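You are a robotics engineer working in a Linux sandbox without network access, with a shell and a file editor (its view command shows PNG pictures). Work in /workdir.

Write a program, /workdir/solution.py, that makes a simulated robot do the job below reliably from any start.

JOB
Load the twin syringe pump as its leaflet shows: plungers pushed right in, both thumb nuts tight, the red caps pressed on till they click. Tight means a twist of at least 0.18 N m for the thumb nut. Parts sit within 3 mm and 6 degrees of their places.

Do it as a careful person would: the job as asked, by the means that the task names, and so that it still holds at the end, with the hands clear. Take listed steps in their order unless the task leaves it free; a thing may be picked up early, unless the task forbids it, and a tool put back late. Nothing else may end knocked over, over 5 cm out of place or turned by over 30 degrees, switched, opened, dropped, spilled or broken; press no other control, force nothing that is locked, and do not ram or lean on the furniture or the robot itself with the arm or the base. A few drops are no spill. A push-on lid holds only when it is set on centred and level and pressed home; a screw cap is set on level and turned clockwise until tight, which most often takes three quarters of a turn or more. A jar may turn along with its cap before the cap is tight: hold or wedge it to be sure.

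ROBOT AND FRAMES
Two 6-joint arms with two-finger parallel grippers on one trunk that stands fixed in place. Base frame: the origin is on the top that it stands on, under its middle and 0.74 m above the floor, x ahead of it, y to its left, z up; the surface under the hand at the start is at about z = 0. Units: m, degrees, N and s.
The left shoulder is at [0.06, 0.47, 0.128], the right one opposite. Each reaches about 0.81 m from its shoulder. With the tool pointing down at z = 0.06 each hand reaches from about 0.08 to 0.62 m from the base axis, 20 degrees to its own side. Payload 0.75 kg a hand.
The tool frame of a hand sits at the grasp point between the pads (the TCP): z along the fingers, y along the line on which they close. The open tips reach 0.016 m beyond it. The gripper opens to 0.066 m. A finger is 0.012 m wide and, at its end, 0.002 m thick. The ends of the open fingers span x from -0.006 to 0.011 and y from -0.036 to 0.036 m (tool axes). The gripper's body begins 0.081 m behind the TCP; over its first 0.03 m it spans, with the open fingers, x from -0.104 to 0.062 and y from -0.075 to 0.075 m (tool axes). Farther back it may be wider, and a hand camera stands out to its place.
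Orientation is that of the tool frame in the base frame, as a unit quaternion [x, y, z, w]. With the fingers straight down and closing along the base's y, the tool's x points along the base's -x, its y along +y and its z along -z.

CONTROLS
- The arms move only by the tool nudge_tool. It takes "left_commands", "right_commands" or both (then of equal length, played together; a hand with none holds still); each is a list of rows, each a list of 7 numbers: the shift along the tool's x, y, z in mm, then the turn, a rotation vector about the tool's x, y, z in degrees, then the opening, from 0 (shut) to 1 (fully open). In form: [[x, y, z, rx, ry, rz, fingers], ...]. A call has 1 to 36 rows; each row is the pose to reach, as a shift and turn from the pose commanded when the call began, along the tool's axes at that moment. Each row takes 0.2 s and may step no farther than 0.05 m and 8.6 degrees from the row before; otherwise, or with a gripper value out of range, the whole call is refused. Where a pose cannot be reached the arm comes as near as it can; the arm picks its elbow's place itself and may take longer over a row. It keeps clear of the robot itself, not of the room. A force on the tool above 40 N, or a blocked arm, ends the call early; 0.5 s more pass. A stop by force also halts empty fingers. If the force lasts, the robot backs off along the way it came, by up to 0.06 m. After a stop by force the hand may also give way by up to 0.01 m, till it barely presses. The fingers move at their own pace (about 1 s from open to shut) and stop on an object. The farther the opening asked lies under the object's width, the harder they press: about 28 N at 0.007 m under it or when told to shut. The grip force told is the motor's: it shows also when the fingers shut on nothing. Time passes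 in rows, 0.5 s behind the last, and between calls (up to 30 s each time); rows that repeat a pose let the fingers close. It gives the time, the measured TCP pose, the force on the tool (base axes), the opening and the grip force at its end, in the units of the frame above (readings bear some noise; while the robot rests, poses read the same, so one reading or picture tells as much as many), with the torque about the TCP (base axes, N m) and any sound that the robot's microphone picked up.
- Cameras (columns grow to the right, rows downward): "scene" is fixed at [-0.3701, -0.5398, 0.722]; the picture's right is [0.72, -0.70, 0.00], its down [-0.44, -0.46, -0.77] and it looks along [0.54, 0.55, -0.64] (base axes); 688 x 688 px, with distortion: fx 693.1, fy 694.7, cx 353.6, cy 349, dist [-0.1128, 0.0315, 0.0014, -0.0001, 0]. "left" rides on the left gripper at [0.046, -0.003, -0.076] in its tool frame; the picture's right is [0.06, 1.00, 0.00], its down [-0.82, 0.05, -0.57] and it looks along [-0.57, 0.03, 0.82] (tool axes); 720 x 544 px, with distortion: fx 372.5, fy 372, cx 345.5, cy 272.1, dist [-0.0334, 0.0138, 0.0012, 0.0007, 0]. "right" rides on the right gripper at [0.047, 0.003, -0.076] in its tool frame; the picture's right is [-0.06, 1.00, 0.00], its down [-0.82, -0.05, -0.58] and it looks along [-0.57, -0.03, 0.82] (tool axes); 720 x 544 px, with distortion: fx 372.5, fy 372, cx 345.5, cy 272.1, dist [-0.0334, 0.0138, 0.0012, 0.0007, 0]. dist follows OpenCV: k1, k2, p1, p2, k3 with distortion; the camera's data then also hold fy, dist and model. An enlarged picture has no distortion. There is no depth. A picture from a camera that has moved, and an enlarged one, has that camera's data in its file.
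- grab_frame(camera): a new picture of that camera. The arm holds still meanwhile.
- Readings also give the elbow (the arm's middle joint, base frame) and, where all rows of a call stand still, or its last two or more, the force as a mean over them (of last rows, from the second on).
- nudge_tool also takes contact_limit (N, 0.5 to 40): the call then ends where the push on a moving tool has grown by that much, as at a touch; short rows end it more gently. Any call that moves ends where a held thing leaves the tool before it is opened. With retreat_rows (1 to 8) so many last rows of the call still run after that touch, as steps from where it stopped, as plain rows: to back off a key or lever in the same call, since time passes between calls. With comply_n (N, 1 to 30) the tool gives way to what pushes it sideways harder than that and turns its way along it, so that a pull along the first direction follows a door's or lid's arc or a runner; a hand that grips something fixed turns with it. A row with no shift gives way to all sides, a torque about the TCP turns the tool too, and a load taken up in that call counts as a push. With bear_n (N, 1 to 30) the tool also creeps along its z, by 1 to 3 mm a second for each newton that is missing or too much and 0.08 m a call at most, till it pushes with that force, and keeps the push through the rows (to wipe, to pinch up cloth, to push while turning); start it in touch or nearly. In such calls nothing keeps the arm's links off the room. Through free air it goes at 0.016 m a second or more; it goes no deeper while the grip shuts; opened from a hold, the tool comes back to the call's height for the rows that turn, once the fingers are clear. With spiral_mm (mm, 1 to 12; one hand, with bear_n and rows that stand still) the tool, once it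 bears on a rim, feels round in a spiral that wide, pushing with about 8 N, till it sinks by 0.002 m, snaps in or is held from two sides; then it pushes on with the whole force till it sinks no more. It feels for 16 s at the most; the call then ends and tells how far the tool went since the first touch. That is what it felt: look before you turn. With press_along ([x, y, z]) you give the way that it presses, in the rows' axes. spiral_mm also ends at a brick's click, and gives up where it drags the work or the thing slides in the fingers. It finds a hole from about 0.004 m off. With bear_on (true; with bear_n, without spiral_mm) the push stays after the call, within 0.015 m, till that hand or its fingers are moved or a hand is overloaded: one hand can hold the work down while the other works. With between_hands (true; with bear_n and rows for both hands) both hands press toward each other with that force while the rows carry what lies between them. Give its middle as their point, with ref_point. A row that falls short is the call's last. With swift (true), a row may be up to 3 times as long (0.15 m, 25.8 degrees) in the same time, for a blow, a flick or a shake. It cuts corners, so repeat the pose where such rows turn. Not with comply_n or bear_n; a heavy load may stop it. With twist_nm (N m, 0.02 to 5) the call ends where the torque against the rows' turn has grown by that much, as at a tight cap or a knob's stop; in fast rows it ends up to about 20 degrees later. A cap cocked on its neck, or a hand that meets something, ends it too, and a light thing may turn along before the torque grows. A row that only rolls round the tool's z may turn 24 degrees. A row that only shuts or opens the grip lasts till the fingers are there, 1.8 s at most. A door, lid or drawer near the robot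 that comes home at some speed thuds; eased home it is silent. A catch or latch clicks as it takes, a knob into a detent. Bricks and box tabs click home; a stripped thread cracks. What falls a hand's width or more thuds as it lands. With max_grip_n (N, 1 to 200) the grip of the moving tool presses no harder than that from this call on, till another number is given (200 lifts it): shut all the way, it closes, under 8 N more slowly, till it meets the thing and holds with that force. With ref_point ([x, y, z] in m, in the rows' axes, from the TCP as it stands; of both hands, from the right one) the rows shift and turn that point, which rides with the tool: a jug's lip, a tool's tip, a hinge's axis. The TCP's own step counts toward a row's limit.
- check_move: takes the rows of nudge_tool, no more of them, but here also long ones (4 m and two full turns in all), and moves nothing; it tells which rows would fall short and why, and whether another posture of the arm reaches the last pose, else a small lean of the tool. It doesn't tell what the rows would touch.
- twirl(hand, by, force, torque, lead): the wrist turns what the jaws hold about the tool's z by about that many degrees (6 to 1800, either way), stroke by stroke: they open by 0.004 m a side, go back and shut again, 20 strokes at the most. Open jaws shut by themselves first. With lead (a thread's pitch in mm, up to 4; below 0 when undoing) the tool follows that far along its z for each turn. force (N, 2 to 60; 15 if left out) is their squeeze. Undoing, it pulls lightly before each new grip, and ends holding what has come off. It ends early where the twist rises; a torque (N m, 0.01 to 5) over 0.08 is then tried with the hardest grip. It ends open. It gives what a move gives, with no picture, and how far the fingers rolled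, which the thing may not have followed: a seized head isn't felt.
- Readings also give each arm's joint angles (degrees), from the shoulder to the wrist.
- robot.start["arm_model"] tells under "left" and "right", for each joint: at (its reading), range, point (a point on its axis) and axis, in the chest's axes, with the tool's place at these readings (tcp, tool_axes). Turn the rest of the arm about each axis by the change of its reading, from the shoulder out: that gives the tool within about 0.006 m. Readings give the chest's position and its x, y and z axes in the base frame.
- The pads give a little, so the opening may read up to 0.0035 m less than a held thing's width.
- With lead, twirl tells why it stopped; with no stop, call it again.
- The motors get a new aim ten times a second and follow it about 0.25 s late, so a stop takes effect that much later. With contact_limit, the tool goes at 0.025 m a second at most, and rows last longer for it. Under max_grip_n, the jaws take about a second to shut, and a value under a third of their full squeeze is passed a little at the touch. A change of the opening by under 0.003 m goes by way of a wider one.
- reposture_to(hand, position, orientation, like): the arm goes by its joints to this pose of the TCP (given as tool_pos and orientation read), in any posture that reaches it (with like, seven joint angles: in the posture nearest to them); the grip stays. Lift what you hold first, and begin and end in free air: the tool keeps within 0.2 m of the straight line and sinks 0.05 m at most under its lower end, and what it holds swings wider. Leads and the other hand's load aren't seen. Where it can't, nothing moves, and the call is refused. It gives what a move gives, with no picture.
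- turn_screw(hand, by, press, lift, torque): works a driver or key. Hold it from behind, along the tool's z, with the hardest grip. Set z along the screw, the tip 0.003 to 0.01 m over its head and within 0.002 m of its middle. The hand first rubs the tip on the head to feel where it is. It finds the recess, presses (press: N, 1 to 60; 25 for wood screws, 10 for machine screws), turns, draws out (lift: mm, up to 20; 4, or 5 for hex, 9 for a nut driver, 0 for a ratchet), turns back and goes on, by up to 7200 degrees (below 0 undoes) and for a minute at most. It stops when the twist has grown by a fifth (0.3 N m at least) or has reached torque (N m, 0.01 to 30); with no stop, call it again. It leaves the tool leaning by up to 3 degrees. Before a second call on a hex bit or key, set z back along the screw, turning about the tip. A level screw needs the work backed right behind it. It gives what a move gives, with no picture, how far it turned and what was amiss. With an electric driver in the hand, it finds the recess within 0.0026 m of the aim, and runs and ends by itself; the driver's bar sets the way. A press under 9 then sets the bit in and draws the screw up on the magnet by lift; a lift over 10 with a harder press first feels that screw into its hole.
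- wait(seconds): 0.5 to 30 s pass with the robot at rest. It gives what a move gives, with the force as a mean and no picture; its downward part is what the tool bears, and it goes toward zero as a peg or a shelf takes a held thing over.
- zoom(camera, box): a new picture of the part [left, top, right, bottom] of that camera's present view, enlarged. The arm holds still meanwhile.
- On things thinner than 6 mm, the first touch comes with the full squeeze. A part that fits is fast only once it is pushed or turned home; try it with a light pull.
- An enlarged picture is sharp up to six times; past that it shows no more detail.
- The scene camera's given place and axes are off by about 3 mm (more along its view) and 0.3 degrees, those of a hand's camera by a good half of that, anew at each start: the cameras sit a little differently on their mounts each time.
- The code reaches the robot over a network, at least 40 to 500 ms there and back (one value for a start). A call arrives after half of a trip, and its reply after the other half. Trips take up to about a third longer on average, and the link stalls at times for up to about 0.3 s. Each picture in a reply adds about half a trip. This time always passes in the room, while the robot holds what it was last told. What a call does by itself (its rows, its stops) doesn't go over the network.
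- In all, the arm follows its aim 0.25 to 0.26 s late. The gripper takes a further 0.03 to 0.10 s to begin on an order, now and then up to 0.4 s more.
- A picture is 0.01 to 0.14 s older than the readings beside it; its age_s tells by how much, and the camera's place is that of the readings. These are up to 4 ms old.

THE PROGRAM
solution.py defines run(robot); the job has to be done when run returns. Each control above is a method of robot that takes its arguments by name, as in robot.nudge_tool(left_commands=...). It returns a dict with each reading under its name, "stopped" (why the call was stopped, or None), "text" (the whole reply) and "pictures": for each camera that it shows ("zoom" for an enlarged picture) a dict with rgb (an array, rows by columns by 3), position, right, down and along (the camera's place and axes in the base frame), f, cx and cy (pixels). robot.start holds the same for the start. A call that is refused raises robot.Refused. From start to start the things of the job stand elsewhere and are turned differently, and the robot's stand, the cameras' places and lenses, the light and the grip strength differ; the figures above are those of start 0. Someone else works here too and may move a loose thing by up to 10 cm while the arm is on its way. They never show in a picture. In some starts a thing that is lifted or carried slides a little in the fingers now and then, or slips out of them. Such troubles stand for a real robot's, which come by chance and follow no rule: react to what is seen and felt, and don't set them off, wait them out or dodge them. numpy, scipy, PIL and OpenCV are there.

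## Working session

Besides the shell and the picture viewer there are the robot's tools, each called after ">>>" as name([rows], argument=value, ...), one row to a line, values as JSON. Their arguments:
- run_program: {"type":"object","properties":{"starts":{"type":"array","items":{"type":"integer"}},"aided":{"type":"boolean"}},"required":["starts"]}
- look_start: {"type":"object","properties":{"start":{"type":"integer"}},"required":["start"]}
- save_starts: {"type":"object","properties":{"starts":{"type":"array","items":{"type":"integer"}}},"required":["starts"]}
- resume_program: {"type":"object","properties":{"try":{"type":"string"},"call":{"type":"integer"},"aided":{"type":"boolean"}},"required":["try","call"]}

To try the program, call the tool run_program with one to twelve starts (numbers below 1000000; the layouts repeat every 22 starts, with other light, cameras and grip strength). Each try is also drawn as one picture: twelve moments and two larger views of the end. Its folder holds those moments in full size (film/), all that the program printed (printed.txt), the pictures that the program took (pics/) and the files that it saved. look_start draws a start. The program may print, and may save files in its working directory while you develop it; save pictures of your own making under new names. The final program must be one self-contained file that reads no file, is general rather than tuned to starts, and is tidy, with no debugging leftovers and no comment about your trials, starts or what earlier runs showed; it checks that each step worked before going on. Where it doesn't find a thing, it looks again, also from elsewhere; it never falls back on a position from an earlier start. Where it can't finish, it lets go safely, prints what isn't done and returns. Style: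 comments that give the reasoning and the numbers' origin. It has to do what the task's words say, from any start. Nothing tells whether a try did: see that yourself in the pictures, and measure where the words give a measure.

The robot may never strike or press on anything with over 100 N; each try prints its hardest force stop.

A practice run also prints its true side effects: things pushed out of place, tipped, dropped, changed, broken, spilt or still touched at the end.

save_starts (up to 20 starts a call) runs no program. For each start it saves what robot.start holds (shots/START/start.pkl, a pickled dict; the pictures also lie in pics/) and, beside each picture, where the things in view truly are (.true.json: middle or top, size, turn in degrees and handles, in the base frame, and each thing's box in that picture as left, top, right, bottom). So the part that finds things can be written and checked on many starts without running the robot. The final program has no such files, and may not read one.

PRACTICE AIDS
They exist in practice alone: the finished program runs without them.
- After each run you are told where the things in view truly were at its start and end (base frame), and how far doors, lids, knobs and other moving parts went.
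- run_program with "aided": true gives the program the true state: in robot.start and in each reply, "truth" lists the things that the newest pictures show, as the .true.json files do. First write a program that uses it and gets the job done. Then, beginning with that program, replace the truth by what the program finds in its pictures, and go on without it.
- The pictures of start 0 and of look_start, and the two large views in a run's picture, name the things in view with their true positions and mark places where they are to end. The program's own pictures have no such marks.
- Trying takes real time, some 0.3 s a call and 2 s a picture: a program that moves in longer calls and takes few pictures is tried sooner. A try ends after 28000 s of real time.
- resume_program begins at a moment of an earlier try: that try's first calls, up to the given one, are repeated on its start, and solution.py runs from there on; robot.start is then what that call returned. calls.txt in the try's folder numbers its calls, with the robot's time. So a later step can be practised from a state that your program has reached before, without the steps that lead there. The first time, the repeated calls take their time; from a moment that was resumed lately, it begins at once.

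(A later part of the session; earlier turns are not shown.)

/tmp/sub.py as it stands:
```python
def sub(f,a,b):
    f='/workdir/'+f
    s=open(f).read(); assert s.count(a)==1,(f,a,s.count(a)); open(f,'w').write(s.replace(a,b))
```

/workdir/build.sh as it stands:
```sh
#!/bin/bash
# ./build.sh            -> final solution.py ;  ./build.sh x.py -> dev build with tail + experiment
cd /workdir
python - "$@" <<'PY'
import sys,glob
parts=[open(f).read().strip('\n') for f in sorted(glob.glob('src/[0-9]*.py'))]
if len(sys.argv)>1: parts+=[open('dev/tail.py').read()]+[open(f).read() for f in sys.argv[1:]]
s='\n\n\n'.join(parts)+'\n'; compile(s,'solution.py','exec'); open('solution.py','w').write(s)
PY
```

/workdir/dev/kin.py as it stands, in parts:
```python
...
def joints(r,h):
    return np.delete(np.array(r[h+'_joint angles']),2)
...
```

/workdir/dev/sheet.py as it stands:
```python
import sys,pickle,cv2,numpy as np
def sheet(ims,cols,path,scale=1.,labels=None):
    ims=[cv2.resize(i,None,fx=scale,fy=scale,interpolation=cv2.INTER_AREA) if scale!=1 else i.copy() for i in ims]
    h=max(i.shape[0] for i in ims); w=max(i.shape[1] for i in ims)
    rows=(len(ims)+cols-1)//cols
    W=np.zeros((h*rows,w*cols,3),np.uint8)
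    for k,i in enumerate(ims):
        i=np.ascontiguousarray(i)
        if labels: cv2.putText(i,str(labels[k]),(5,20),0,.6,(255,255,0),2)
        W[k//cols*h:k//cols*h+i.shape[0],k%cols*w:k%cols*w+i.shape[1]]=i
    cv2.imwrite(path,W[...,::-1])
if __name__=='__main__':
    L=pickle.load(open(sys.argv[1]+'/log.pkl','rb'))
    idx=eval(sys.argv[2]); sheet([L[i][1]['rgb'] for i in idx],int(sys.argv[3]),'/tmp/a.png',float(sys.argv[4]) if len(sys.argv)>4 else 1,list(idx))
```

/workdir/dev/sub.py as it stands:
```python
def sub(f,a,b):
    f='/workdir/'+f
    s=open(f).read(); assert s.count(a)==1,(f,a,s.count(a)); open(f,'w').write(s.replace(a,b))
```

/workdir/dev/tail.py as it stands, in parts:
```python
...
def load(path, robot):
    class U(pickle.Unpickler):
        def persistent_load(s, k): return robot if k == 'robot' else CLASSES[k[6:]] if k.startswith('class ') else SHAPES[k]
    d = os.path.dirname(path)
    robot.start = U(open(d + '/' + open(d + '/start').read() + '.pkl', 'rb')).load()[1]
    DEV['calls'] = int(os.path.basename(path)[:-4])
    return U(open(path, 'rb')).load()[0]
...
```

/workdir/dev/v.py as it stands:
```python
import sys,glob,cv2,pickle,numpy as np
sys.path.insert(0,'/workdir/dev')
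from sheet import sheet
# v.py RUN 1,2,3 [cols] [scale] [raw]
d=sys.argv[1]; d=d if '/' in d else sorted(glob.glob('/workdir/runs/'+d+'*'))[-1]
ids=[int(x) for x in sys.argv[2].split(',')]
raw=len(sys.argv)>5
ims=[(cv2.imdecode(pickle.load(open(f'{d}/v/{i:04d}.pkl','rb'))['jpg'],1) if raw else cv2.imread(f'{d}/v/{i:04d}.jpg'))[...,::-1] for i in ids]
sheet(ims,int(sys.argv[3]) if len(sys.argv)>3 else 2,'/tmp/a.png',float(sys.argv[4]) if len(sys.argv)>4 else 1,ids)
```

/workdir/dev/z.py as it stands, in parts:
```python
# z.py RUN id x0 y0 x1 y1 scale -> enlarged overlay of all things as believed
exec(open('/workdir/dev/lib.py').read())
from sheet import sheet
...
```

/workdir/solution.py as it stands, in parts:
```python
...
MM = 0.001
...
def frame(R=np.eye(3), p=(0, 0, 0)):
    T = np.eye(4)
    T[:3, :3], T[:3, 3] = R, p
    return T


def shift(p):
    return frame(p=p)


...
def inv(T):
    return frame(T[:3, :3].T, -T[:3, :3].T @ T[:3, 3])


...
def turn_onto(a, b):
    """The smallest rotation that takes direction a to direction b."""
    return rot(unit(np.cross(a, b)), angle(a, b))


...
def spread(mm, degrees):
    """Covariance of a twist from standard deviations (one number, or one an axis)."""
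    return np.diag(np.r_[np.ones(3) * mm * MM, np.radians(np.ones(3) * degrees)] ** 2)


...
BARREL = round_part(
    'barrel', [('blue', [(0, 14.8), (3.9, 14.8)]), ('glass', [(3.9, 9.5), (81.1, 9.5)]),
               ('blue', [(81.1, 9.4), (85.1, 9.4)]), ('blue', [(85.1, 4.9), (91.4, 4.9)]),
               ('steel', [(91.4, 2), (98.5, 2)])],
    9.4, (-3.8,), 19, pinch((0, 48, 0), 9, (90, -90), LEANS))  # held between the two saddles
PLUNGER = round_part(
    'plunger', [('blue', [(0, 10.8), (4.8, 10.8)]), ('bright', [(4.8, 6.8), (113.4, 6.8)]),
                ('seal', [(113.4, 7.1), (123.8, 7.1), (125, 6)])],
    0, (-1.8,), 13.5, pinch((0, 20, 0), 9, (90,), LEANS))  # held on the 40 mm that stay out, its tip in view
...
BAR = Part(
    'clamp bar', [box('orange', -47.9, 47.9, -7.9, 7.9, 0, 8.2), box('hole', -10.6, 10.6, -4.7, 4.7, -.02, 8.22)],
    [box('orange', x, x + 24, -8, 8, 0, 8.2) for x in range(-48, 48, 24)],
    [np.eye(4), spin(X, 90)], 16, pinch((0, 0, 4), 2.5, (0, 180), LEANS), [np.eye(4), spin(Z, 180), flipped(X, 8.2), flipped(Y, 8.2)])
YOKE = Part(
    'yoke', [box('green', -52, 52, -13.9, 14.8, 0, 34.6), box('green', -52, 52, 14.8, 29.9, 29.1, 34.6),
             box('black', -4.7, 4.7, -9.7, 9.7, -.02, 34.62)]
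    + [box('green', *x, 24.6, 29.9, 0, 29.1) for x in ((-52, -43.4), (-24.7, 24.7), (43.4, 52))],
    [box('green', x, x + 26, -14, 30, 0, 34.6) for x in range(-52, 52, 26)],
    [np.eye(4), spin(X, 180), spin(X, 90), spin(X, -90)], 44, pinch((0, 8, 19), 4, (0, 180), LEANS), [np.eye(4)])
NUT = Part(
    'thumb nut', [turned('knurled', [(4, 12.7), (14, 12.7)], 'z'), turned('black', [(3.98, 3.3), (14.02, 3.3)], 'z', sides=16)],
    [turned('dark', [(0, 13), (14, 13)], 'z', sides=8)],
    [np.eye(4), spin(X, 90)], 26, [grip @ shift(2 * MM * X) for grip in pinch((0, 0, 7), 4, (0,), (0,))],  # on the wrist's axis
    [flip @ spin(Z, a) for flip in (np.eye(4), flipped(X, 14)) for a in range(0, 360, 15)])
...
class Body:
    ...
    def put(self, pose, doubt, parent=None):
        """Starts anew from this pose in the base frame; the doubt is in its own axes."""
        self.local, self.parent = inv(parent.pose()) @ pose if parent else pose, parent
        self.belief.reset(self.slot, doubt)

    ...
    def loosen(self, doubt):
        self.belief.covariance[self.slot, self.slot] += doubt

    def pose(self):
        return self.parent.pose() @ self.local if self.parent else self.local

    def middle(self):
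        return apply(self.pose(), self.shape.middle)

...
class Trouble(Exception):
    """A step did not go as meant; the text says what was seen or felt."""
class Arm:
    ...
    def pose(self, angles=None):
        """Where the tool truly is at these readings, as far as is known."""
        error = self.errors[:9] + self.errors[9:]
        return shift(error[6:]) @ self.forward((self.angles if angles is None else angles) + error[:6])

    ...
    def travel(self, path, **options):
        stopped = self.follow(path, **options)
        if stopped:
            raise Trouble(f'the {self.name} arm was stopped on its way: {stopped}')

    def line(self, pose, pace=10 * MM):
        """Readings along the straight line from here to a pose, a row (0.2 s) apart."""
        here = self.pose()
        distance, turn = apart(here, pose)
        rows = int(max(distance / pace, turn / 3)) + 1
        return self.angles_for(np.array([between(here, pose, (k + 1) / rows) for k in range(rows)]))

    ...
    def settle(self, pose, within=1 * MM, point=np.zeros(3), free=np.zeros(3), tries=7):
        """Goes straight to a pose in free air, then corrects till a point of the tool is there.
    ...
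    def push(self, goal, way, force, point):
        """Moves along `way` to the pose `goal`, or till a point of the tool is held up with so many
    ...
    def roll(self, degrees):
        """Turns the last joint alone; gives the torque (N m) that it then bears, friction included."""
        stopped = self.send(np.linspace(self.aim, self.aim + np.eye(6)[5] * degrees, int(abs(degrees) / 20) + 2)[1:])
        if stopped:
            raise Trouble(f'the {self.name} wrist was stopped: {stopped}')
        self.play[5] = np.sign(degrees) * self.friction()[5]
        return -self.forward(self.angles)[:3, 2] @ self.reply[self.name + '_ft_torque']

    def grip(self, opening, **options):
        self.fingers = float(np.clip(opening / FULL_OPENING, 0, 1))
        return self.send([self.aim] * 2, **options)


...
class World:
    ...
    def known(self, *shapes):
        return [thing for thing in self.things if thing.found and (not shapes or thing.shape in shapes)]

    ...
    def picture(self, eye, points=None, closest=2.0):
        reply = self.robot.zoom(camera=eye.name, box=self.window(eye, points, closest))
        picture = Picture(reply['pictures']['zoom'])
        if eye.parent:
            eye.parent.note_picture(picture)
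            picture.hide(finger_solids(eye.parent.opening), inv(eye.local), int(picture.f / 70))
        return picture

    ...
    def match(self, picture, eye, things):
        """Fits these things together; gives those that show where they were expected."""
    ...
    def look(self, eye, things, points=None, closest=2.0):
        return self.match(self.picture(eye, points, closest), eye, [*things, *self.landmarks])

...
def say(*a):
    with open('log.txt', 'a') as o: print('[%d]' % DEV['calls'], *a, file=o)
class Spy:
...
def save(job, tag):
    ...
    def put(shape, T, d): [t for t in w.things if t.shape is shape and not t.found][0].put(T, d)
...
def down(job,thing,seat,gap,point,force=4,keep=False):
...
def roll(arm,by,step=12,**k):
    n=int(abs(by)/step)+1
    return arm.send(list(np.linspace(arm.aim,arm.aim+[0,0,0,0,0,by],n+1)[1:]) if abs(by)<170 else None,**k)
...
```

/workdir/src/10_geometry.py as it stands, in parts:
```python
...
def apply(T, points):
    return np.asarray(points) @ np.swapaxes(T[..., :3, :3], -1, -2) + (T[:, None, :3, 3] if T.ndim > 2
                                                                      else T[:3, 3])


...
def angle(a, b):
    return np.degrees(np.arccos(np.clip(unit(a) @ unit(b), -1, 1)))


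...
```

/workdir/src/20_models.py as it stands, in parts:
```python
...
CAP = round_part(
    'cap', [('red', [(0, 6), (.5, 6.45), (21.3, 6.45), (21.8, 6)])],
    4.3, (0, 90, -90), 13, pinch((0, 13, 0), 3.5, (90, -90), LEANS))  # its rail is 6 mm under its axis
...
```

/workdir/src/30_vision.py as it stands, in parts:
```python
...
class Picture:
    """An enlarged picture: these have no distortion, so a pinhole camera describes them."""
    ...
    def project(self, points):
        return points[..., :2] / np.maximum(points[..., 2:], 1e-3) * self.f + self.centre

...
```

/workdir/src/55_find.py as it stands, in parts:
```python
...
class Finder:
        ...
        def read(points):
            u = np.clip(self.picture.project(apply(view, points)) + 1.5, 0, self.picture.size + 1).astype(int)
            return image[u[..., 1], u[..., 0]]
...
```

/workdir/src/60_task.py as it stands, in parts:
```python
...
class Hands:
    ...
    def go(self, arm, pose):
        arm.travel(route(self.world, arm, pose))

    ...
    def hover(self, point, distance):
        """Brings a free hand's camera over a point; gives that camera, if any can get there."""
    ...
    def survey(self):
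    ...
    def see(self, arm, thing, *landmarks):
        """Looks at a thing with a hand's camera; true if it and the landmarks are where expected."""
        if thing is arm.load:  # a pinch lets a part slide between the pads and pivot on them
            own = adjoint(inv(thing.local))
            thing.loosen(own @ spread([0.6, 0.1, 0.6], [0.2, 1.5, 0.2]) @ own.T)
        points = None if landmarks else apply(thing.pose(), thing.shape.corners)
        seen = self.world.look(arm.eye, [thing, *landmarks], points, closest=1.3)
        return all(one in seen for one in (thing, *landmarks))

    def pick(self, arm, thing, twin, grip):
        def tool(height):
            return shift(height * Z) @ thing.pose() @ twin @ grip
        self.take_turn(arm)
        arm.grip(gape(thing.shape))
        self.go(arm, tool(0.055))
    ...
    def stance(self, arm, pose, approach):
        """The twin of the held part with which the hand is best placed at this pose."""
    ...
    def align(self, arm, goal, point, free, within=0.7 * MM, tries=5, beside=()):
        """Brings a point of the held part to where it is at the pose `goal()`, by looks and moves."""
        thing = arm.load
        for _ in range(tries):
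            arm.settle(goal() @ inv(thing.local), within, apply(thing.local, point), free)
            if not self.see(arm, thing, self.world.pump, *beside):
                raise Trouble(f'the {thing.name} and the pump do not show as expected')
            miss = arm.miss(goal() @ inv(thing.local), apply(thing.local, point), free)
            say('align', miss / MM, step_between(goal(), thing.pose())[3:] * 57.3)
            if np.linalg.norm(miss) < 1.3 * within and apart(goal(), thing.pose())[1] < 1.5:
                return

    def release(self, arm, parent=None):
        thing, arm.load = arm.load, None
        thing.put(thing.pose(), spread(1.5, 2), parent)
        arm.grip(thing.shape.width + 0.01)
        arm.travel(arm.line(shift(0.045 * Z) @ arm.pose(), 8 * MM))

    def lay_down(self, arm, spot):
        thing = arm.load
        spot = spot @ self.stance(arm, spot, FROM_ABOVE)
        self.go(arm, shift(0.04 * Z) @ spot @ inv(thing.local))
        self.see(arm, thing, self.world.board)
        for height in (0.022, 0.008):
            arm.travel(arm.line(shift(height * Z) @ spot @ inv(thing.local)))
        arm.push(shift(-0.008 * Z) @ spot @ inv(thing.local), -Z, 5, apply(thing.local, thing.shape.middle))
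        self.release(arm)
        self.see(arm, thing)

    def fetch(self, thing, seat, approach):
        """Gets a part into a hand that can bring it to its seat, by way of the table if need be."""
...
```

```bash
cd /workdir && cut -c1-170 runs/029*/log.txt
```

```text
[440] CHECKPOINT start
[440]   ==  plunger [ -33.5 -135.3   75. ] y [-0.1 57.3 -0.1] z [ 0.3  0.1 57.3]
[440]   ==  barrel [-34.   -5.9  75.2] y [-0.  57.3  0.5] z [-0.2 -0.5 57.3]
[443] look right pump 0.87/86 board 0.92/85 barre 0.68/40 plung 0.87/81 cam [ 0.  -0.3  0.2 -0.1 -0.1  0. ] 0.2s
[443] align [-0.5 -0.   5.3] [-2.7  0.2 -0. ]
[443]      tip [-33.5 -49.5  70. ]
[445] look right pump 0.90/102 board 0.94/89 barre 0.72/40 plung 0.88/76 cam [ 0.4 -0.2  0.2 -0.   0.1  0. ] 0.2s
[445] align [-0.8  0.1 -1.5] [ 0.  -0.2  0.3]
[445]      tip [-33.2 -35.1  76.7]
[447] look right pump 0.92/130 board 0.95/40 barre 0.76/40 plung 0.88/75 cam [-0.  -0.  -0.5  0.   0.1  0. ] 0.2s
[447] align [0.9 0.5 1. ] [-0.1 -0.   0.4]
[447]      tip [-34.9 -24.9  74.3]
[451] look right pump 0.92/170 barre 0.74/44 plung 0.87/73 cam [ 0.2  0.2  0.1  0.  -0.   0. ] 0.2s
[451] align [ 0.5  0.1 -0.1] [-0.7 -0.2  0.5]
[451]      tip [-34.5 -14.1  75.4]
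[451] CHECKPOINT aligned
[452]    push left 16.2 borne -0.7 [1.5 0.  0.9] [-0.2 -0.3  0.1] F [ -0.6 -10.9  -0.5]
[453]    push left 13.5 borne -1.4 [1.8 0.  1.3] [-0.2 -0.4  0.1] F [ -1.3 -10.8  -1.3]
[454]    push left 10.4 borne -0.7 [2.8 0.  0.2] [-0.1 -0.1  0.1] F [ -1.3 -11.9  -1.5]
[455]    push left 8.8 borne -0.0 [ 1.5  0.  -0.2] [-0.2  0.2 -0. ] F [ -2.  -13.3  -1. ]
[456]    push left 4.4 borne 0.3 [1.2 0.  0.2] [-0.1  0.1 -0.1] F [ -2.2 -12.   -2. ]
[457]    push left 1.0 borne 0.5 [ 1.6  0.  -0.2] [-0.1  0.1  0. ] F [ -1.  -12.   -1.5]
[458]    push left 0.4 borne -0.1 [1.1 0.  0.2] [-0.1 -0.  -0.1] F [-0.4 -7.3 -0.2]
[460] look right pump 0.91/238 barre 0.73/53 plung 0.84/49 cam [ 0.4  0.2 -0.   0.1 -0.   0.1] 0.2s
[460]   ==  plunger [ -33.5 -118.7   78.2] y [-0.5 57.3 -0.9] z [-0.2  0.9 57.3]
[460]   ==  barrel [-33.9  -6.4  75.4] y [-0.1 57.3  0.1] z [-0.1 -0.1 57.3]
[460] CHECKPOINT in
[461]    push left 24.8 borne 0.2 [-0.  -0.   2.8] [-0.5 -0.4  0. ] F [-2.5 -9.1 -0.5]
[462]    push left 22.3 borne -0.9 [0.7 0.  2. ] [-0.2 -0.4 -0.4] F [ -2.  -11.3  -0.1]
[463]    push left 20.3 borne -0.9 [0.3 0.  1.2] [-0.1 -0.1 -0.3] F [ -0.6 -11.7  -0.5]
[464]    push left 17.0 borne -0.6 [0.6 0.  0.9] [ 0.  -0.  -0.3] F [ -1.9 -12.7  -0.5]
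[465]    push left 14.4 borne -0.7 [1.  0.  0.9] [-0.1 -0.  -0.1] F [ -2.2 -12.4  -1.3]
[466]    push left 11.7 borne -1.1 [1.2 0.  1.1] [-0.2 -0.1 -0.1] F [ -2.1 -12.1  -0.9]
[467]    push left 8.1 borne -1.2 [1.3 0.  0.6] [-0.2 -0.1 -0.1] F [ -1.9 -12.6  -1.9]
[468]    push left 5.4 borne -1.7 [1.3 0.  0.1] [-0.2 -0.1 -0.1] F [ -1.2 -12.5  -1.2]
[469]    push left 2.8 borne -1.3 [1.4 0.  0.1] [ 0.3  0.1 -0.2] F [ -1.9 -12.5  -1. ]
[470]    push left 0.1 borne -1.4 [ 1.5  0.  -0.2] [0.2 0.1 0.3] F [ -1.7 -11.8  -1.1]
[472] look right pump 0.90/289 barre 0.73/50 plung 0.84/46 cam [ 0.9 -0.3  0.1 -0.  -0.1  0.1] 0.2s
[472]   ==  plunger [-34.6 -87.8  76. ] y [ 0.2 57.3  0.8] z [-0.4 -0.8 57.3]
[472]   ==  barrel [-33.9  -6.5  75.3] y [-0.1 57.3  0.1] z [-0.1 -0.1 57.3]
[472] [180.9 116.4   7.2]
[473]    push left 39.0 borne -2.3 [-0.6 -0.   0.1] [-0.4 -0.4  0. ] F [ -3.3 -13.3  -1.7]
[474]    push left 36.7 borne -1.9 [ 0.3  0.  -0.3] [-0.3 -0.2  0.1] F [ -2.  -13.   -0.3]
[475]    push left 33.5 borne -1.3 [ 0.5  0.  -0.8] [-0.2  0.  -0.2] F [ -3.2 -13.7  -1.3]
[476]    push left 31.2 borne -1.4 [ 0.7  0.  -1.4] [-0.1  0.1 -0.3] F [ -2.5 -13.   -0.6]
[477]    push left 28.4 borne -1.2 [ 0.6  0.  -1.2] [-0.1  0.1 -0.3] F [ -2.6 -13.7  -1.6]
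[478]    push left 25.1 borne -0.8 [ 0.5  0.  -1.1] [-0.2  0.1 -0.4] F [ -1.6 -14.2  -0.2]
[479]    push left 22.1 borne -1.0 [ 0.8  0.  -0.9] [-0.2  0.  -0.2] F [ -2.  -14.4  -1.5]
[480]    push left 18.3 borne -0.8 [ 0.9  0.  -1.2] [-0.2  0.  -0.2] F [ -3.1 -14.   -1.3]
[481]    push left 14.9 borne -0.8 [ 0.7  0.  -1.1] [0.2 0.  0. ] F [ -3.6 -15.2  -1.6]
[482]    push left 12.0 borne -0.9 [ 0.9  0.  -1.3] [0.2 0.  0. ] F [ -2.8 -15.6  -1. ]
[483]    push left 8.8 borne 0.1 [ 1.1  0.  -1.5] [0.2 0.2 0. ] F [ -2.7 -16.2  -1.2]
[484]    push left 6.4 borne -0.3 [ 1.1  0.  -1.3] [ 0.3  0.1 -0.1] F [ -2.4 -16.5  -1.8]
[485]    push left 4.1 borne 2.2 [ 1.   0.  -2.3] [-0.1  0.6 -0. ] F [ -3.4 -18.3  -0.7]
[486]    push left 4.0 borne 4.2 [ 0.8  0.  -3.3] [-0.1  1.1 -0.1] F [ -3.8 -28.    1.5]
[487]    push left 3.6 borne 6.4 [ 0.8  0.  -3.9] [-0.2  1.4 -0.1] F [ -5.9 -34.9   5. ]
[488]    push left -0.2 borne 8.0 [ 0.7  0.  -3.2] [-0.2  1.1 -0.1] F [ -6.1 -36.1   3.9]
[490] look right pump 0.81/214 barre 0.82/48 plung 0.89/44 cam [ 1.2 -0.4 -0.  -0.  -0.1 -0. ] 1.1s
[490]   ==  plunger [-33.2 -49.3  72.3] y [-0.7 57.3  1.3] z [ 0.2 -1.3 57.3]
[490]   ==  barrel [-33.9  -6.6  75.2] y [-0.1 57.3  0.1] z [-0.  -0.1 57.3]
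[490] [180.9 116.4   7.2]
[490] CHECKPOINT end
```

```bash
cd /workdir && python dev/v.py 029 451,460,472,490 2 0.9
```

```text
(no output)
```

View /tmp/a.png

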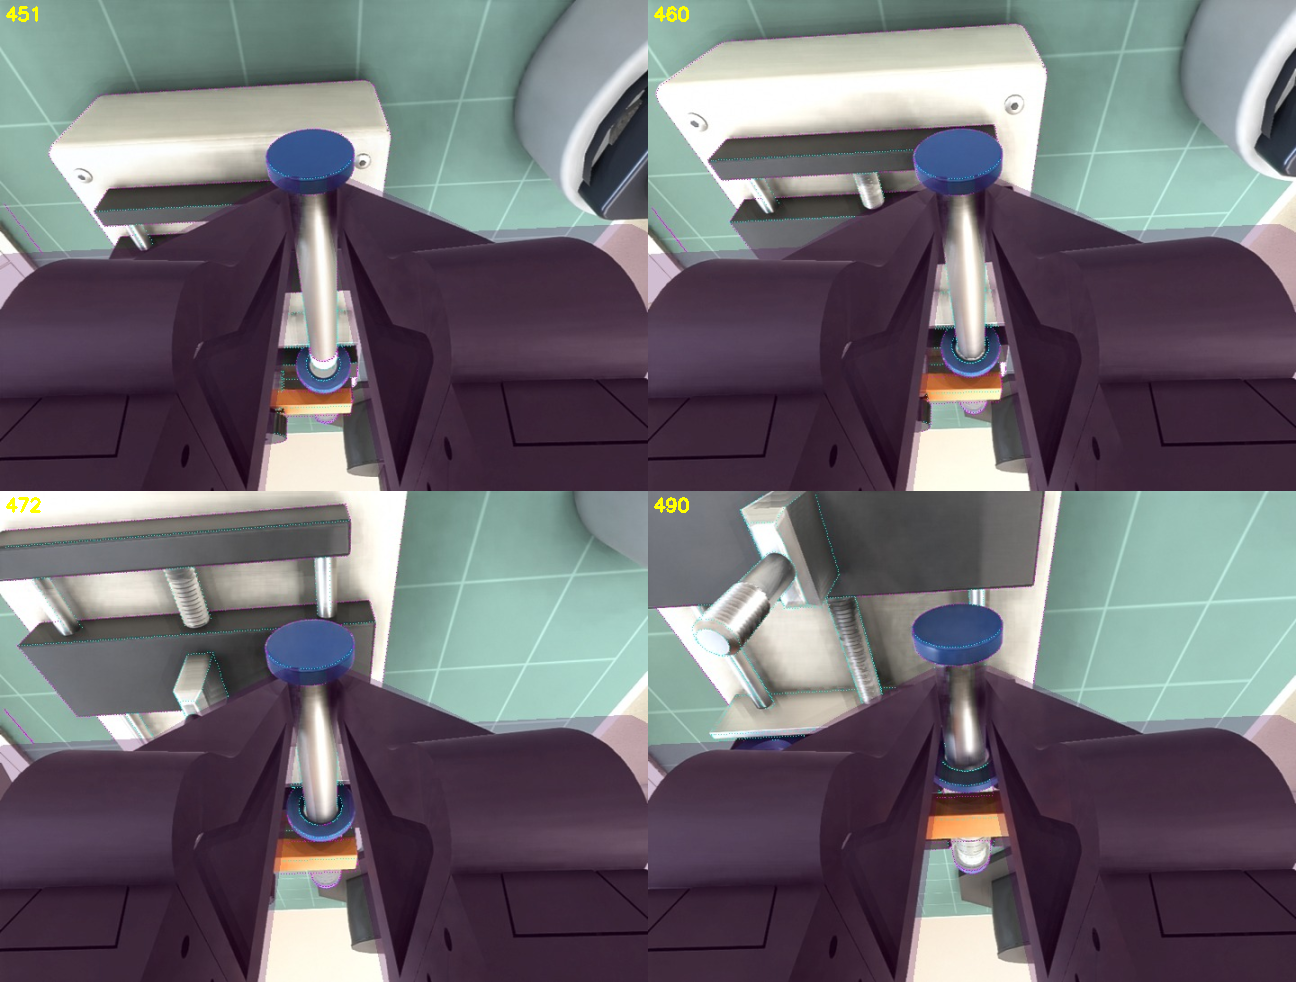

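```bash
cd /workdir; cat > /tmp/a.py <<'E'
exec(open('dev/lib.py').read())
out=[]
for f in sorted(glob.glob('runs/*/v/*.pkl')):
    d=pickle.load(open(f,'rb'))
    for n,T,b,seen,par in d['things']:
        if n=='cap' and seen:
            m=apply(T,CAP.middle); out.append((d['shot']['f']/np.linalg.norm(m),f,T,angle(T[:3,1],m)))
out.sort(key=lambda o:-o[0]); print(len(out))
ims=[]
for s,f,T,a in out[::max(len(out)//16,1)][:16]:
    d=pickle.load(open(f,'rb')); im=cv2.imdecode(d['jpg'],1); p=Picture(dict(d['shot'],rgb=im[...,::-1]))
    u=p.project(apply(T,CAP.middle)); h=s*.018
    M=np.array([[110/h,0,110-u[0]*110/h],[0,110/h,110-u[1]*110/h]]); c=cv2.warpAffine(im,M,(220,220),flags=cv2.INTER_CUBIC)
    cv2.putText(c,'%s %.1f %.0f'%(f[5:8]+f[-8:-4],s/1e3,a),(2,12),0,.4,(0,255,255)); ims.append(c)
while len(ims)%4: ims.append(ims[0]*0)
cv2.imwrite('/tmp/a.png',np.vstack([np.hstack(ims[i:i+4]) for i in range(0,len(ims),4)]))
E
python /tmp/a.py
```

```text
2
```

View /tmp/a.png

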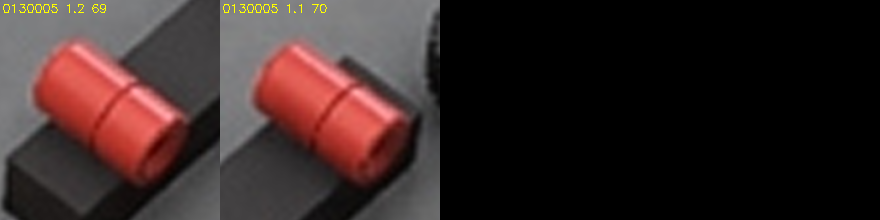

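```bash
cd /workdir && ls runs/029*/ && grep -n "down(job" runs/02[0-6]*/*.py 2>/dev/null | cut -c1-220 | tail; grep -h -i "microphone\|sound\|click\|thud" runs/*/replies.txt | cut -c1-160 | sort | uniq -c | sort -rn | head; tail -25 runs/029*/replies.txt | cut -c1-220
```

```text
calls.txt
ck
film
film.png
joints.pkl
log.txt
pics
printed.txt
replies.txt
solution.py
v
runs/020_start0/solution.py:1685:def down(job,thing,seat,gap,point,force=4,keep=False):
runs/020_start0/solution.py:1705:    save(job,'nut'); arm=down(job,w.known(NUT)[0],S(0,12,93),16,np.zeros(3),keep=True)
runs/021_start0/solution.py:1685:def down(job,thing,seat,gap,point,force=4,keep=False):
runs/022_start0/solution.py:1685:def down(job,thing,seat,gap,point,force=4,keep=False):
runs/023_start0/solution.py:1685:def down(job,thing,seat,gap,point,force=4,keep=False):
runs/024_start0/solution.py:1688:def down(job,thing,seat,gap,point,force=4,keep=False):
runs/025_start0/solution.py:1688:def down(job,thing,seat,gap,point,force=4,keep=False):
runs/026_start0/solution.py:1741:def down(job,thing,seat,gap,point,force=4,keep=False):
chest position: [-0.0, 0.0, 0.128]
chest axes: [[1.0, 0.0, 0.0], [0.0, 1.0, 0.0], [0.0, 0.0, 1.0]]
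--- 489 nudge_tool {}
time_s: 747.6
left_tool_pos: [0.3299, 0.4752, 0.3355]
left_orientation: [0.023, 0.999, 0.021, 0.021]
left_force: [-0.4, 0.3, 0.5]
left_ft_torque: [-0.01, 0.03, 0.03]
left_opening: 0.0363
left_finger_force: 0.0
left_joint angles: [0.7, -15.1, 0.0, 85.3, -2.6, 107.4, -2.9]
left_elbow: [0.0367, 0.4704, 0.4325]
right_tool_pos: [0.1392, 0.1053, 0.0874]
right_orientation: [0.717, -0.686, -0.089, -0.088]
right_force: [0.3, 8.5, 2.6]
right_ft_torque: [0.03, 0.03, -0.15]
right_opening: 0.0119
right_finger_force: 28.2
right_joint angles: [81.3, 39.0, 0.0, 59.3, 2.8, 67.7, -12.1]
right_elbow: [0.0976, -0.2356, 0.3236]
right joints allow a turn about the tool's z of: [180.0, -160.0]
chest position: [-0.0, 0.0, 0.128]
chest axes: [[1.0, 0.0, 0.0], [0.0, 1.0, 0.0], [0.0, 0.0, 1.0]]
--- 490 zoom {'camera': 'right', 'box': [0, 0, 720, 544]}
0.98 times; it has an f, cx and cy of its own
```

```bash
cd /workdir && grep -h "down(job,w\|down(job,b\|down(job,t" runs/01[5-9]*/solution.py | cut -c1-200 | sort | uniq | head; cat > src/70_job.py <<'E'
# ----------------------------------------------------------------------------------------------
# The job, in the leaflet's order.
# ----------------------------------------------------------------------------------------------

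class Seat:
    """A part's place on the pump, in mm in the pump's frame, and how the part gets there.

    It goes in along `way`, led by its point `nose`. At `gap` short of the place it is still 3 to
    4 mm clear of everything; `force` (N) is what it may be pushed with.
    """

    def __init__(self, shape, place, way, gap, nose=(0, 0, 0), force=7):
        self.shape, self.pose, self.way = shape, shift(np.array(place) * MM), way
        self.gap, self.nose, self.force = gap * MM, np.array(nose) * MM, force


# A nut drops over its stud's pilot to a height of 100 mm, and is tight 6 mm further down.
NUT_TRAVEL = 6.2 * MM
SEATS = ([Seat(BARREL, (x, -5.5, 75), -Z, 12) for x in (-34, 34)]
         + [Seat(BAR, (0, 12, 84.6), -Z, 24), Seat(NUT, (0, 12, 100), -Z, 9)]
         + [Seat(PLUNGER, (x, -49.5, 75.3), Y, 89, (0, 125, 0), 4) for x in (-34, 34)]
         + [Seat(YOKE, (0, -66.2, 58.7), -Z, 50), Seat(NUT, (0, -66.2, 100), -Z, 9)]
         + [Seat(CAP, (x, 86, 75), -Y, 11, force=12) for x in (-34, 34)])


class Job(Hands):
    def goal(self, seat, short=0.0):
        return self.world.pump.pose() @ shift(-seat.way * short) @ seat.pose

    def approach(self, seat):
        """Shifts from a seat at which the hand has to be free: on its way in, and up from there."""
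        way = self.world.pump.pose()[:3, :3] @ seat.way
        return [-way * short for short in (0, seat.gap / 2, seat.gap + 0.03)] + [0.03 * Z]

    def offset(self, part, seat):
        """How far a part is short of its seat, and how far to the side of it."""
        offset = (inv(self.world.pump.pose()) @ part.pose())[:3, 3] - seat.pose[:3, 3]
        return -offset @ seat.way, np.linalg.norm(np.cross(offset, seat.way))

    def insert(self, arm, seat):
        """Brings the held part into its seat; where it catches, it is drawn back and aimed anew."""
        part, pump = arm.load, self.world.pump
        twin = self.stance(arm, self.goal(seat), self.approach(seat))
        # Plungers and caps go onto a barrel, which has some play in its saddles.
        beside = [barrel for barrel in self.world.known(BARREL) if seat.way[1]
                  and np.abs(self.offset(barrel, seat)[1]) < 0.01]

        def tool(short):
            return self.goal(seat, short) @ twin @ inv(part.local)
        self.go(arm, tool(seat.gap + 0.035))
        for _ in range(4):
            way, nose = pump.pose()[:3, :3] @ seat.way, apply(inv(twin), seat.nose)
            # A run-up in one direction takes the play out of the joints.
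            for extra, within, tries in ((20, 5, 1), (9, 3, 1), (0, 0.7, 5)):
                self.align(arm, lambda: self.goal(seat, seat.gap + extra * MM) @ twin, nose, way, within * MM, tries, beside)
            # The first stretch goes straight on as it was aimed; on later ones the seat guides the part.
            short = self.offset(part, seat)[0]
            aim = shift(way * min(short + 3 * MM, 0.03)) @ arm.pose()
            while True:
                before = short
                left = arm.push(aim, way, seat.force, apply(part.local, nose))
                self.check(arm, part, pump, *beside)
                short, aside = self.offset(part, seat)
                say('  == pushed left %.1f short %.1f aside %.1f' % (left / MM, short / MM, aside / MM))
                if short < 1.5 * MM and aside < 4 * MM:
                    return
                if before - short < 2 * MM:
                    break
                aim = tool(max(short - 0.04, -3 * MM))
            arm.travel(arm.line(shift(way * (short - seat.gap - 0.025)) @ arm.pose(), 5 * MM))
        raise Trouble(f'the {part.name} does not go into its place')

    def tighten(self, arm, nut, seat):
        """Screws a nut down its stud in strokes of the wrist, taking a new grip for each."""
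        pump, running = self.world.pump, []
        for _ in range(12):
            arm.grip(nut.shape.width + 0.01)
            arm.roll(-158 - arm.angles[5])
            running += [arm.roll(4), arm.roll(4)]
            nut.loosen(spread([0.1, 0.1, 1], 0.1))
            self.check(arm, nut, pump)
            height, tool = self.offset(nut, seat)[0], arm.pose()
            say('stroke', height * 1e3, self.offset(nut, seat)[1] * 1e3)
            upright = frame(turn_onto(tool[:3, 2], -Z) @ tool[:3, :3], self.goal(seat, height + 0.02)[:3, 3])
            arm.settle(upright, 0.8 * MM, 0.012 * Z, Z)
            arm.grip(0)
            twists = [0, 0, 0]
            while arm.angles[5] < 150:
                step = np.clip((0.29 - max(twists[-2:])) / 0.007, 5, 40)
                twists.append(arm.roll(min(step, 156 - arm.angles[5])) - np.mean(running))
                if np.mean(twists[-3:]) > 0.29:
                    say(np.mean(running), np.round(twists, 2).tolist())
                    return
            say(np.mean(running), np.round(twists, 2).tolist())
        raise Trouble('the thumb nut does not get tight')

    def install(self, seat, attempt):
        pump = self.world.pump
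        spare = [part for part in self.world.known(seat.shape) if part.parent is None]
        spare.sort(key=lambda part: np.linalg.norm(part.middle() - pump.middle()))
        part = spare[attempt % len(spare)]
        arm = self.fetch(part, self.goal(seat), self.approach(seat))
        self.insert(arm, seat)
        self.let_go(arm, pump)
        if seat.shape is NUT:
            self.tighten(arm, part, seat)
        self.withdraw(arm, part)
        self.check(arm, part, pump)
        say('  == released', part.name, np.array(self.offset(part, seat)) * 1e3, (part.local[:3, :3]) * 57.3)
E
python - <<'E'
exec(open('/workdir/dev/sub.py').read())
sub('src/60_task.py','''        return all(one in seen for one in (thing, *landmarks))
''','''        return all(one in seen for one in (thing, *landmarks))

    def check(self, arm, thing, *landmarks):
        if not self.see(arm, thing, *landmarks):
            names = ' and the '.join(one.name for one in (thing, *landmarks))
            raise Trouble(f'the picture does not show the {names} as expected')
''')
sub('src/60_task.py','''            if not self.see(arm, thing, self.world.pump, *beside):
                raise Trouble(f'the {thing.name} and the pump do not show as expected')
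''','''            self.check(arm, thing, self.world.pump, *beside)
''')
sub('src/60_task.py','''    def release(self, arm, parent=None):
        thing, arm.load = arm.load, None
        thing.put(thing.pose(), spread(1.5, 2), parent)
        arm.grip(thing.shape.width + 0.01)
        arm.travel''','''    def let_go(self, arm, parent=None):
        thing, arm.load = arm.load, None
        thing.put(thing.pose(), spread(1.5, 2), parent)

    def withdraw(self, arm, thing):
        arm.grip(thing.shape.width + 0.01)
        arm.travel''')
sub('src/60_task.py','''        self.release(arm)
''','''        self.let_go(arm)
        self.withdraw(arm, thing)
''')
E
cat > dev/x1.py <<'E'
def status(job,thing,tag=''):
    T=inv(job.world.pump.pose())@thing.pose(); say('  ==',tag,thing.name,T[:3,3]*1e3,'y',T[:3,1]*57.3,'z',T[:3,2]*57.3)
def S(*p): return shift(np.array(p)*MM)
def begin(robot):
    job=Job(Spy(robot)); job.survey(); return job
def snap(job,eye,points,closest):
    job.world.match(job.world.picture(eye,points,closest),eye,[])
E
cat > dev/x3.py <<'E'
def run(robot):
    job=load('/workdir/runs/029_start0/ck/490.pkl',Spy(robot)); w=job.world; arm=w.right; thing=arm.load
    save(job,'start'); job.let_go(arm,w.pump); job.withdraw(arm,thing); job.check(arm,thing,w.pump); status(job,thing)
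    for k in (5,6,7):
        job.install(SEATS[k],0); save(job,'done %d'%k)
    for cap in w.known(CAP):
        for d in (.2,.14):
            eye=job.hover(cap.middle(),d); w.look(eye,[cap]); w.match(w.picture(eye,apply(cap.pose(),CAP.corners),4),eye,[cap]); status(job,cap)
    save(job,'caps')
E
./build.sh dev/x1.py dev/x3.py
```

```text
        save(job,'barrel'); down(job,thing,S(x,-5.5,75),10,np.zeros(3))
    save(job,'bar'); down(job,w.known(BAR)[0],S(0,12,84.5),24,np.zeros(3))
    save(job,'nut'); arm=down(job,w.known(NUT)[0],S(0,12,93),16,np.zeros(3),keep=True)
def down(job,thing,seat,gap,point,force=4,keep=False):
```

>>> resume_program(try="029_start0", call=490)

```text
start 0: the program ran to its end; ended at 1268 s after 381 calls; force stops 1, the hardest at 40 N; side effects: none; picture: runs/030_start0/film.png
truly, at the start (base frame, m): syringe pump middle [0.18, 0.12, 0.056], turned -90.0 degrees; syringe barrel middle [0.08, -0.114, 0.029], turned -95.0 degrees; plunger middle [0.185, -0.116, 0.029], turned -94.0 degrees; syringe barrel middle [0.13, -0.113, 0.029], turned -93.0 degrees; plunger middle [0.235, -0.116, 0.029], turned -78.0 degrees; clamp bar middle [-0.011, -0.247, 0.005], turned -135.0 degrees; pusher yoke middle [0.332, -0.216, 0.017], turned 94.0 degrees; tip cap middle [0.08, -0.225, 0.029], turned 0.0 degrees; thumb nut middle [0.161, -0.234, 0.017], turned -99.0 degrees; tip cap middle [0.125, -0.225, 0.029], turned 0.0 degrees; thumb nut middle [0.256, -0.271, 0.017], turned 79.0 degrees; green collection tube middle [0.399, -0.552, 0.043], turned -90.0 degrees; red collection tube middle [0.355, -0.552, 0.043], turned -90.0 degrees; vacuum gauge middle [0.449, -0.552, 0.03], turned -90.0 degrees; blue collection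 tube middle [0.311, -0.552, 0.043], turned -90.0 degrees; extraction cartridge middle [0.399, -0.6, 0.043], turned -90.0 degrees
truly, at the end (base frame, m): syringe pump middle [0.179, 0.115, 0.056], turned -91.0 degrees; syringe barrel middle [0.146, 0.159, 0.082], turned -99.0 degrees; plunger middle [0.145, 0.128, 0.081], turned -92.0 degrees; syringe barrel middle [0.214, 0.16, 0.082], turned -102.0 degrees; plunger middle [0.213, 0.129, 0.081], turned -94.0 degrees; clamp bar middle [0.179, 0.128, 0.096], turned -91.0 degrees; pusher yoke middle [0.178, 0.057, 0.083], turned -90.0 degrees; tip cap middle [0.08, -0.225, 0.029], turned 0.0 degrees; thumb nut middle [0.179, 0.127, 0.107], turned -168.0 degrees; tip cap middle [0.125, -0.225, 0.029], turned 0.0 degrees; thumb nut middle [0.178, 0.049, 0.108], turned 42.0 degrees; parts board middle [0.16, -0.205, 0.013], turned -90.0 degrees
```

```bash
cd /workdir && grep -v "push left" runs/030*/log.txt | cut -c1-150; tail -3 runs/030*/printed.txt
```

```text
[490] CHECKPOINT start
[493] look right pump 0.79/247 plung 0.89/38 cam [ 0.2 -0.  -0.2  0.  -0.1  0.1] 0.2s
[493]   ==  plunger [-34.1 -49.6  72.6] y [-0.2 57.3  0.8] z [ 0.2 -0.8 57.3]
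[493] plan plunger take [2.9 0.4] give [2.3 1.6] direct 2.079418808639373 1 6
[496] look right pump 0.96/48 board 0.85/200 plung 0.82/132 cam [-1.   0.9  0.2  0.2 -0.2 -0.3] 0.2s
[498] look right pump 0.93/25 board 0.81/168 plung 0.85/149 cam [-0.4 -0.2 -0.2 -0.  -0.  -0. ] 0.2s
[504] look right pump 0.96/26 board 0.84/122 plung 0.86/162 cam [-0.1 -0.3  0.5  0.   0.1 -0. ] 0.2s
[511] look right pump 0.95/58 board 0.86/168 plung 0.78/116 cam [ 0.3  0.3 -0.5  0.1 -0.2 -0. ] 0.2s
[511] held [-0.1 -0.6 -0.  -0.6 -0.3 -0.1] 0.0121 27.8
[513] look right pump 0.90/84 board 0.94/74 barre 0.75/40 plung 0.90/84 cam [ 0.5 -0.5  0.8 -0.1  0.2  0.1] 0.3s
[513] align [-0.4  3.2  1.9] [0.1 0.5 0.4]
[516] look right pump 0.93/147 board 0.93/27 barre 0.75/45 plung 0.88/79 cam [ 0.3 -0.2 -0.3 -0.1  0.   0.1] 0.2s
[516] align [0.3 0.  1. ] [-0.3 -0.2 -0.3]
[524] look right pump 0.93/178 barre 0.72/48 plung 0.88/76 cam [ 0.2  0.1  0.1  0.  -0.   0. ] 0.3s
[524] align [ 1.8 -0.2 -1.2] [-0.1  0.   0.3]
[530] look right pump 0.93/178 barre 0.74/47 plung 0.86/76 cam [ 0.   0.1 -0.2  0.  -0.  -0. ] 0.2s
[530] align [ 0.1 -0.   0.4] [-0.2 -0.3  0. ]
[546] look right pump 0.90/250 barre 0.75/54 plung 0.83/50 cam [ 0.  -0.2  0.   0.   0.   0. ] 0.2s
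[546]   == pushed left 0.3 short 59.4 aside 1.7
[565] look right pump 0.82/234 barre 0.80/47 plung 0.81/42 cam [0.6 0.1 0.2 0.  0.  0. ] 0.3s
[565]   == pushed left -0.2 short 18.0 aside 1.3
[577] look right pump 0.81/188 barre 0.80/49 plung 0.91/36 cam [ 0.4 -0.  -0.1  0.  -0.   0.1] 0.2s
[577]   == pushed left 2.6 short -1.0 aside 2.3
[580] look right pump 0.78/224 plung 0.91/35 cam [ 0.  -0.2  0.1 -0.1 -0.   0.1] 0.2s
[580]   == released plunger [-0.8  2.3] [[57.3 -0.1  0.7]
 [ 0.1 57.3 -1.1]
 [-0.7  1.1 57.3]]
[580] CHECKPOINT done 5
[580] plan yoke take [inf 0.7] give [0.3 0.8] direct 2.5700660714623154 1 6
[583] look right pump 0.00/0 board 0.67/136 yoke 0.88/148 | board 0.66/138 yoke 0.88/148 cam [-0.7 -1.3 -2.2  0.7  0.   0.1] 0.3s
[585] look right pump 0.00/0 board 0.62/67 yoke 0.85/179 | board 0.64/71 yoke 0.85/179 cam [-0.2  0.4 -0.8  0.2 -0.1 -0.1] 0.2s
[592] look right pump 0.00/0 board 0.53/43 yoke 0.85/198 | board 0.53/43 yoke 0.86/197 cam [-0.2 -0.1 -0.4  0.2 -0.  -0.3] 1.7s
[599] look right pump 0.00/0 board 0.82/117 yoke 0.90/173 | board 0.81/117 yoke 0.90/173 cam [ 0.6 -1.8  0.5 -0.3  0.   0.5] 0.4s
[599] held [-0.3  0.6 -0.   1.1  0.3 -0.3] 0.0435 28.2
[602] look right pump 0.85/112 board 0.68/215 yoke 0.88/136 cam [ 0.8 -2.  -1.6 -0.1  0.1  0.4] 0.2s
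[602] align [ 4.6 -0.5 -1.5] [-1.1  0.4  0.7]
[604] look right pump 0.74/118 board 0.68/227 yoke 0.91/128 cam [-1.  -0.1 -0.7 -0.1  0.2  0.1] 0.3s
[604] align [1.6 1.9 0.4] [-0.7  0.1 -0. ]
[612] look right pump 0.78/115 board 0.67/229 yoke 0.89/127 cam [ 0.8 -0.5  0.3 -0.1 -0.1 -0. ] 0.4s
[612] align [1.  0.9 0.2] [-0.7  0.7  0.2]
[618] look right pump 0.81/117 board 0.67/227 yoke 0.91/127 cam [-0.  -0.  -0.1 -0.   0.   0. ] 0.4s
[618] align [-0.   0.5  0.1] [-0.2  0.1 -0. ]
[633] look right pump 0.80/108 board 0.59/188 yoke 0.88/134 cam [ 0.  -0.1 -1.3 -0.   0.3  0.1] 1.9s
[633]   == pushed left 0.0 short 19.4 aside 0.8
[648] look right pump 0.75/146 board 0.54/173 yoke 0.85/127 cam [ 0.8 -0.1  0.6 -0.1 -0.1  0.1] 2.0s
[648]   == pushed left 7.4 short 4.4 aside 0.8
[667] STOPPED nudge_tool stopped in row 3 (right hand): the force on the tool passed its limit at 40 N (the readings are from after the stop); the com
[668] look right pump 0.62/150 board 0.46/167 yoke 0.84/129 | pump 0.72/148 yoke 0.84/128 cam [ 1.1  0.1 -0.3 -0.   0.4  0.1] 2.3s
[668]   == pushed left 3.5 short 1.2 aside 0.8
[671] look right pump 0.75/199 board 0.64/219 yoke 0.87/113 cam [ 1.1  0.  -0.3  0.2 -0.6 -0.2] 2.0s
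[671]   == released yoke [1.1 1.5] [[57.3 -0.2  0.8]
 [ 0.2 57.3 -0. ]
 [-0.8  0.  57.3]]
[671] CHECKPOINT done 6
[671] plan thumb nut take [inf 0.1] give [0.  0.4] direct 0.5223704907149916 1 0
[674] look right pump 0.00/0 board 0.93/109 thumb 0.76/57 | board 0.92/110 thumb 0.75/57 cam [-0.8  0.1 -0.   0.4 -0.2 -0. ] 0.2s
[676] look right board 0.94/89 thumb 0.78/70 cam [-0.3  0.   0.3  0.  -0.  -0. ] 0.1s
[678] look right board 0.94/81 thumb 0.74/81 cam [-0.2 -0.1  0.1  0.1 -0.   0. ] 0.1s
[681] look right pump 0.00/0 board 0.94/77 thumb 0.79/52 | board 0.94/77 thumb 0.79/52 cam [ 0.2 -0.1 -0.   0.   0.   0.1] 0.2s
[681] held [ 0.2  0.  -0.1  0.1 -0.3 -0.1] 0.0244 28.5
[684] look right pump 0.88/229 thumb 0.71/34 cam [ 0.5  0.1 -0.5 -0.3  0.2  0. ] 0.2s
[684] align [-0.1 -3.5  0.5] [ 0.3 -0.5  0.4]
[686] look right pump 0.88/259 thumb 0.73/36 cam [-0.   0.2  0.6 -0.   0.   0. ] 0.2s
[686] align [ 0.2 -0.   2.1] [0.3 1.  0.3]
[694] look right pump 0.87/258 thumb 0.70/35 cam [-0.1  0.  -0.1  0.   0.  -0. ] 0.2s
[694] align [-0.1 -0.1  0. ] [0.1 0.5 0.2]
[706] look right pump 0.81/249 thumb 0.72/40 cam [-0.1 -0.1 -0.  -0.1  0.1  0. ] 0.3s
[706]   == pushed left 2.5 short -0.3 aside 0.2
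[711] look right pump 0.82/202 board 0.70/161 thumb 0.81/56 cam [-1.7 -1.7 -2.1  0.3  0.1  0.1] 0.3s
[711] stroke 0.03177620765494604 0.6675303611081778
[724] 0.09403066667934153 [0.0, 0.0, 0.0, 0.04, 0.04, 0.04, 0.06, 0.02, 0.03, 0.04, 0.02, 0.06]
[730] look right pump 0.81/194 board 0.70/162 thumb 0.82/55 cam [-0.   0.2 -0.3  0.1 -0.   0. ] 0.4s
[730] stroke -0.6208915913369084 0.6513550799689839
[740] 0.10014986804490965 [0.0, 0.0, 0.0, 0.03, 0.05, 0.09, 0.02, 0.07, 0.04, 0.01, 0.06, 0.01]
[746] look right pump 0.82/188 board 0.70/160 thumb 0.82/55 cam [ 0.3  0.1  0.1 -0.   0.   0. ] 0.3s
[746] stroke -1.4012123476961484 0.670672963565071
[756] 0.10087151300050186 [0.0, 0.0, 0.0, 0.07, 0.03, 0.04, 0.03, -0.01, 0.04, 0.01, 0.06, 0.03]
[762] look right pump 0.83/192 board 0.70/169 thumb 0.82/57 cam [-0.  -0.1 -0.1  0.  -0.1 -0. ] 0.2s
[762] stroke -2.093130200608501 0.6620410822634181
[772] 0.10181655969231201 [0.0, 0.0, 0.0, 0.03, 0.02, 0.04, 0.04, 0.04, -0.01, 0.08, 0.02, 0.02]
[778] look right pump 0.82/196 board 0.69/164 thumb 0.82/56 cam [ 0.2 -0.2  0.2  0.  -0.   0. ] 0.3s
[778] stroke -2.7899452095981605 0.7027227159437751
[790] 0.09898970139757149 [0.0, 0.0, 0.0, 0.02, 0.08, 0.06, 0.01, -0.0, 0.02, 0.02, 0.04, 0.05]
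[796] look right pump 0.84/203 board 0.69/164 thumb 0.78/53 cam [-0.6 -0.2 -0.3 -0.  -0.  -0.1] 0.3s
[796] stroke -3.4202623796928955 0.7032084225800354
[813] 0.10086369963115238 [0.0, 0.0, 0.0, 0.05, 0.05, 0.07, 0.03, 0.05, 0.04, 0.04, 0.07, 0.02]
[819] look right pump 0.82/206 board 0.67/164 thumb 0.75/51 cam [ 0.  -0.4 -0.8  0.   0.   0.1] 0.4s
[819] stroke -4.139988512463014 0.6791005500145152
[834] 0.10151402203557099 [0.0, 0.0, 0.0, 0.01, 0.04, 0.04, 0.05, 0.03, 0.03, 0.07, 0.07, 0.02]
[840] look right pump 0.82/197 board 0.69/160 thumb 0.75/54 cam [-0.3 -0.1  0.1 -0.   0.  -0. ] 0.3s
[840] stroke -4.990421126835454 0.774786453565265
[852] 0.10528427269003587 [0.0, 0.0, 0.0, 0.07, 0.32, 0.39, 0.43]
[855] look right pump 0.84/275 board 0.68/153 thumb 0.86/47 cam [-1.5  0.3 -0.9  0.1  0.1 -0.1] 0.3s
[855]   == released thumb nut [-5.5  0.3] [[ 14.2 -55.5  -0.2]
 [ 55.5  14.2   0.1]
 [ -0.   -0.2  57.3]]
[855] CHECKPOINT done 7
[858] look right pump 0.91/115 board 0.88/396 cap 0.85/28 cam [-0.2 -0.2  0.3  0.3 -0.2 -0.1] 0.2s
[859] look right cap 0.87/93 cam [-0.2 -0.8  0.1  0.  -0.1 -0.1] 0.1s
[859]   ==  cap [ -51.5 -330.5   23.3] y [  0.5 -57.3  -0. ] z [ 0.4 -0.  57.3]
[862] look right pump 0.91/41 board 0.88/447 cap 0.90/39 cam [-0.1  0.4 -0.1  0.1 -0.1  0. ] 0.2s
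[863] look right cap 0.88/127 cam [-0.1 -0.2  0.1  0.  -0.  -0. ] 0.0s
[863]   ==  cap [ -51.3 -330.3   23.8] y [  0.5 -57.3   0.2] z [ 5.   0.2 57.1]
[866] look right pump 0.82/97 board 0.88/363 cap 0.89/30 cam [ 0.4 -1.   0.3 -0.   0.  -0.1] 0.2s
[867] look right cap 0.88/94 cam [-0.1 -0.2  0.   0.  -0.  -0. ] 0.1s
[867]   ==  cap [ -96.4 -330.6   23.2] y [  0.5 -57.3  -0.1] z [-2.7 -0.2 57.2]
[870] look right pump 0.85/38 board 0.89/430 cap 0.90/39 cam [-0.7  0.1  0.2 -0.   0.1 -0. ] 0.2s
[871] look right cap 0.89/127 cam [-0.1 -0.1 -0.1  0.  -0.  -0. ] 0.1s
[871]   ==  cap [ -96.3 -330.5   23.3] y [  0.6 -57.3   0. ] z [ 0.2  0.  57.3]
[871] CHECKPOINT caps
```

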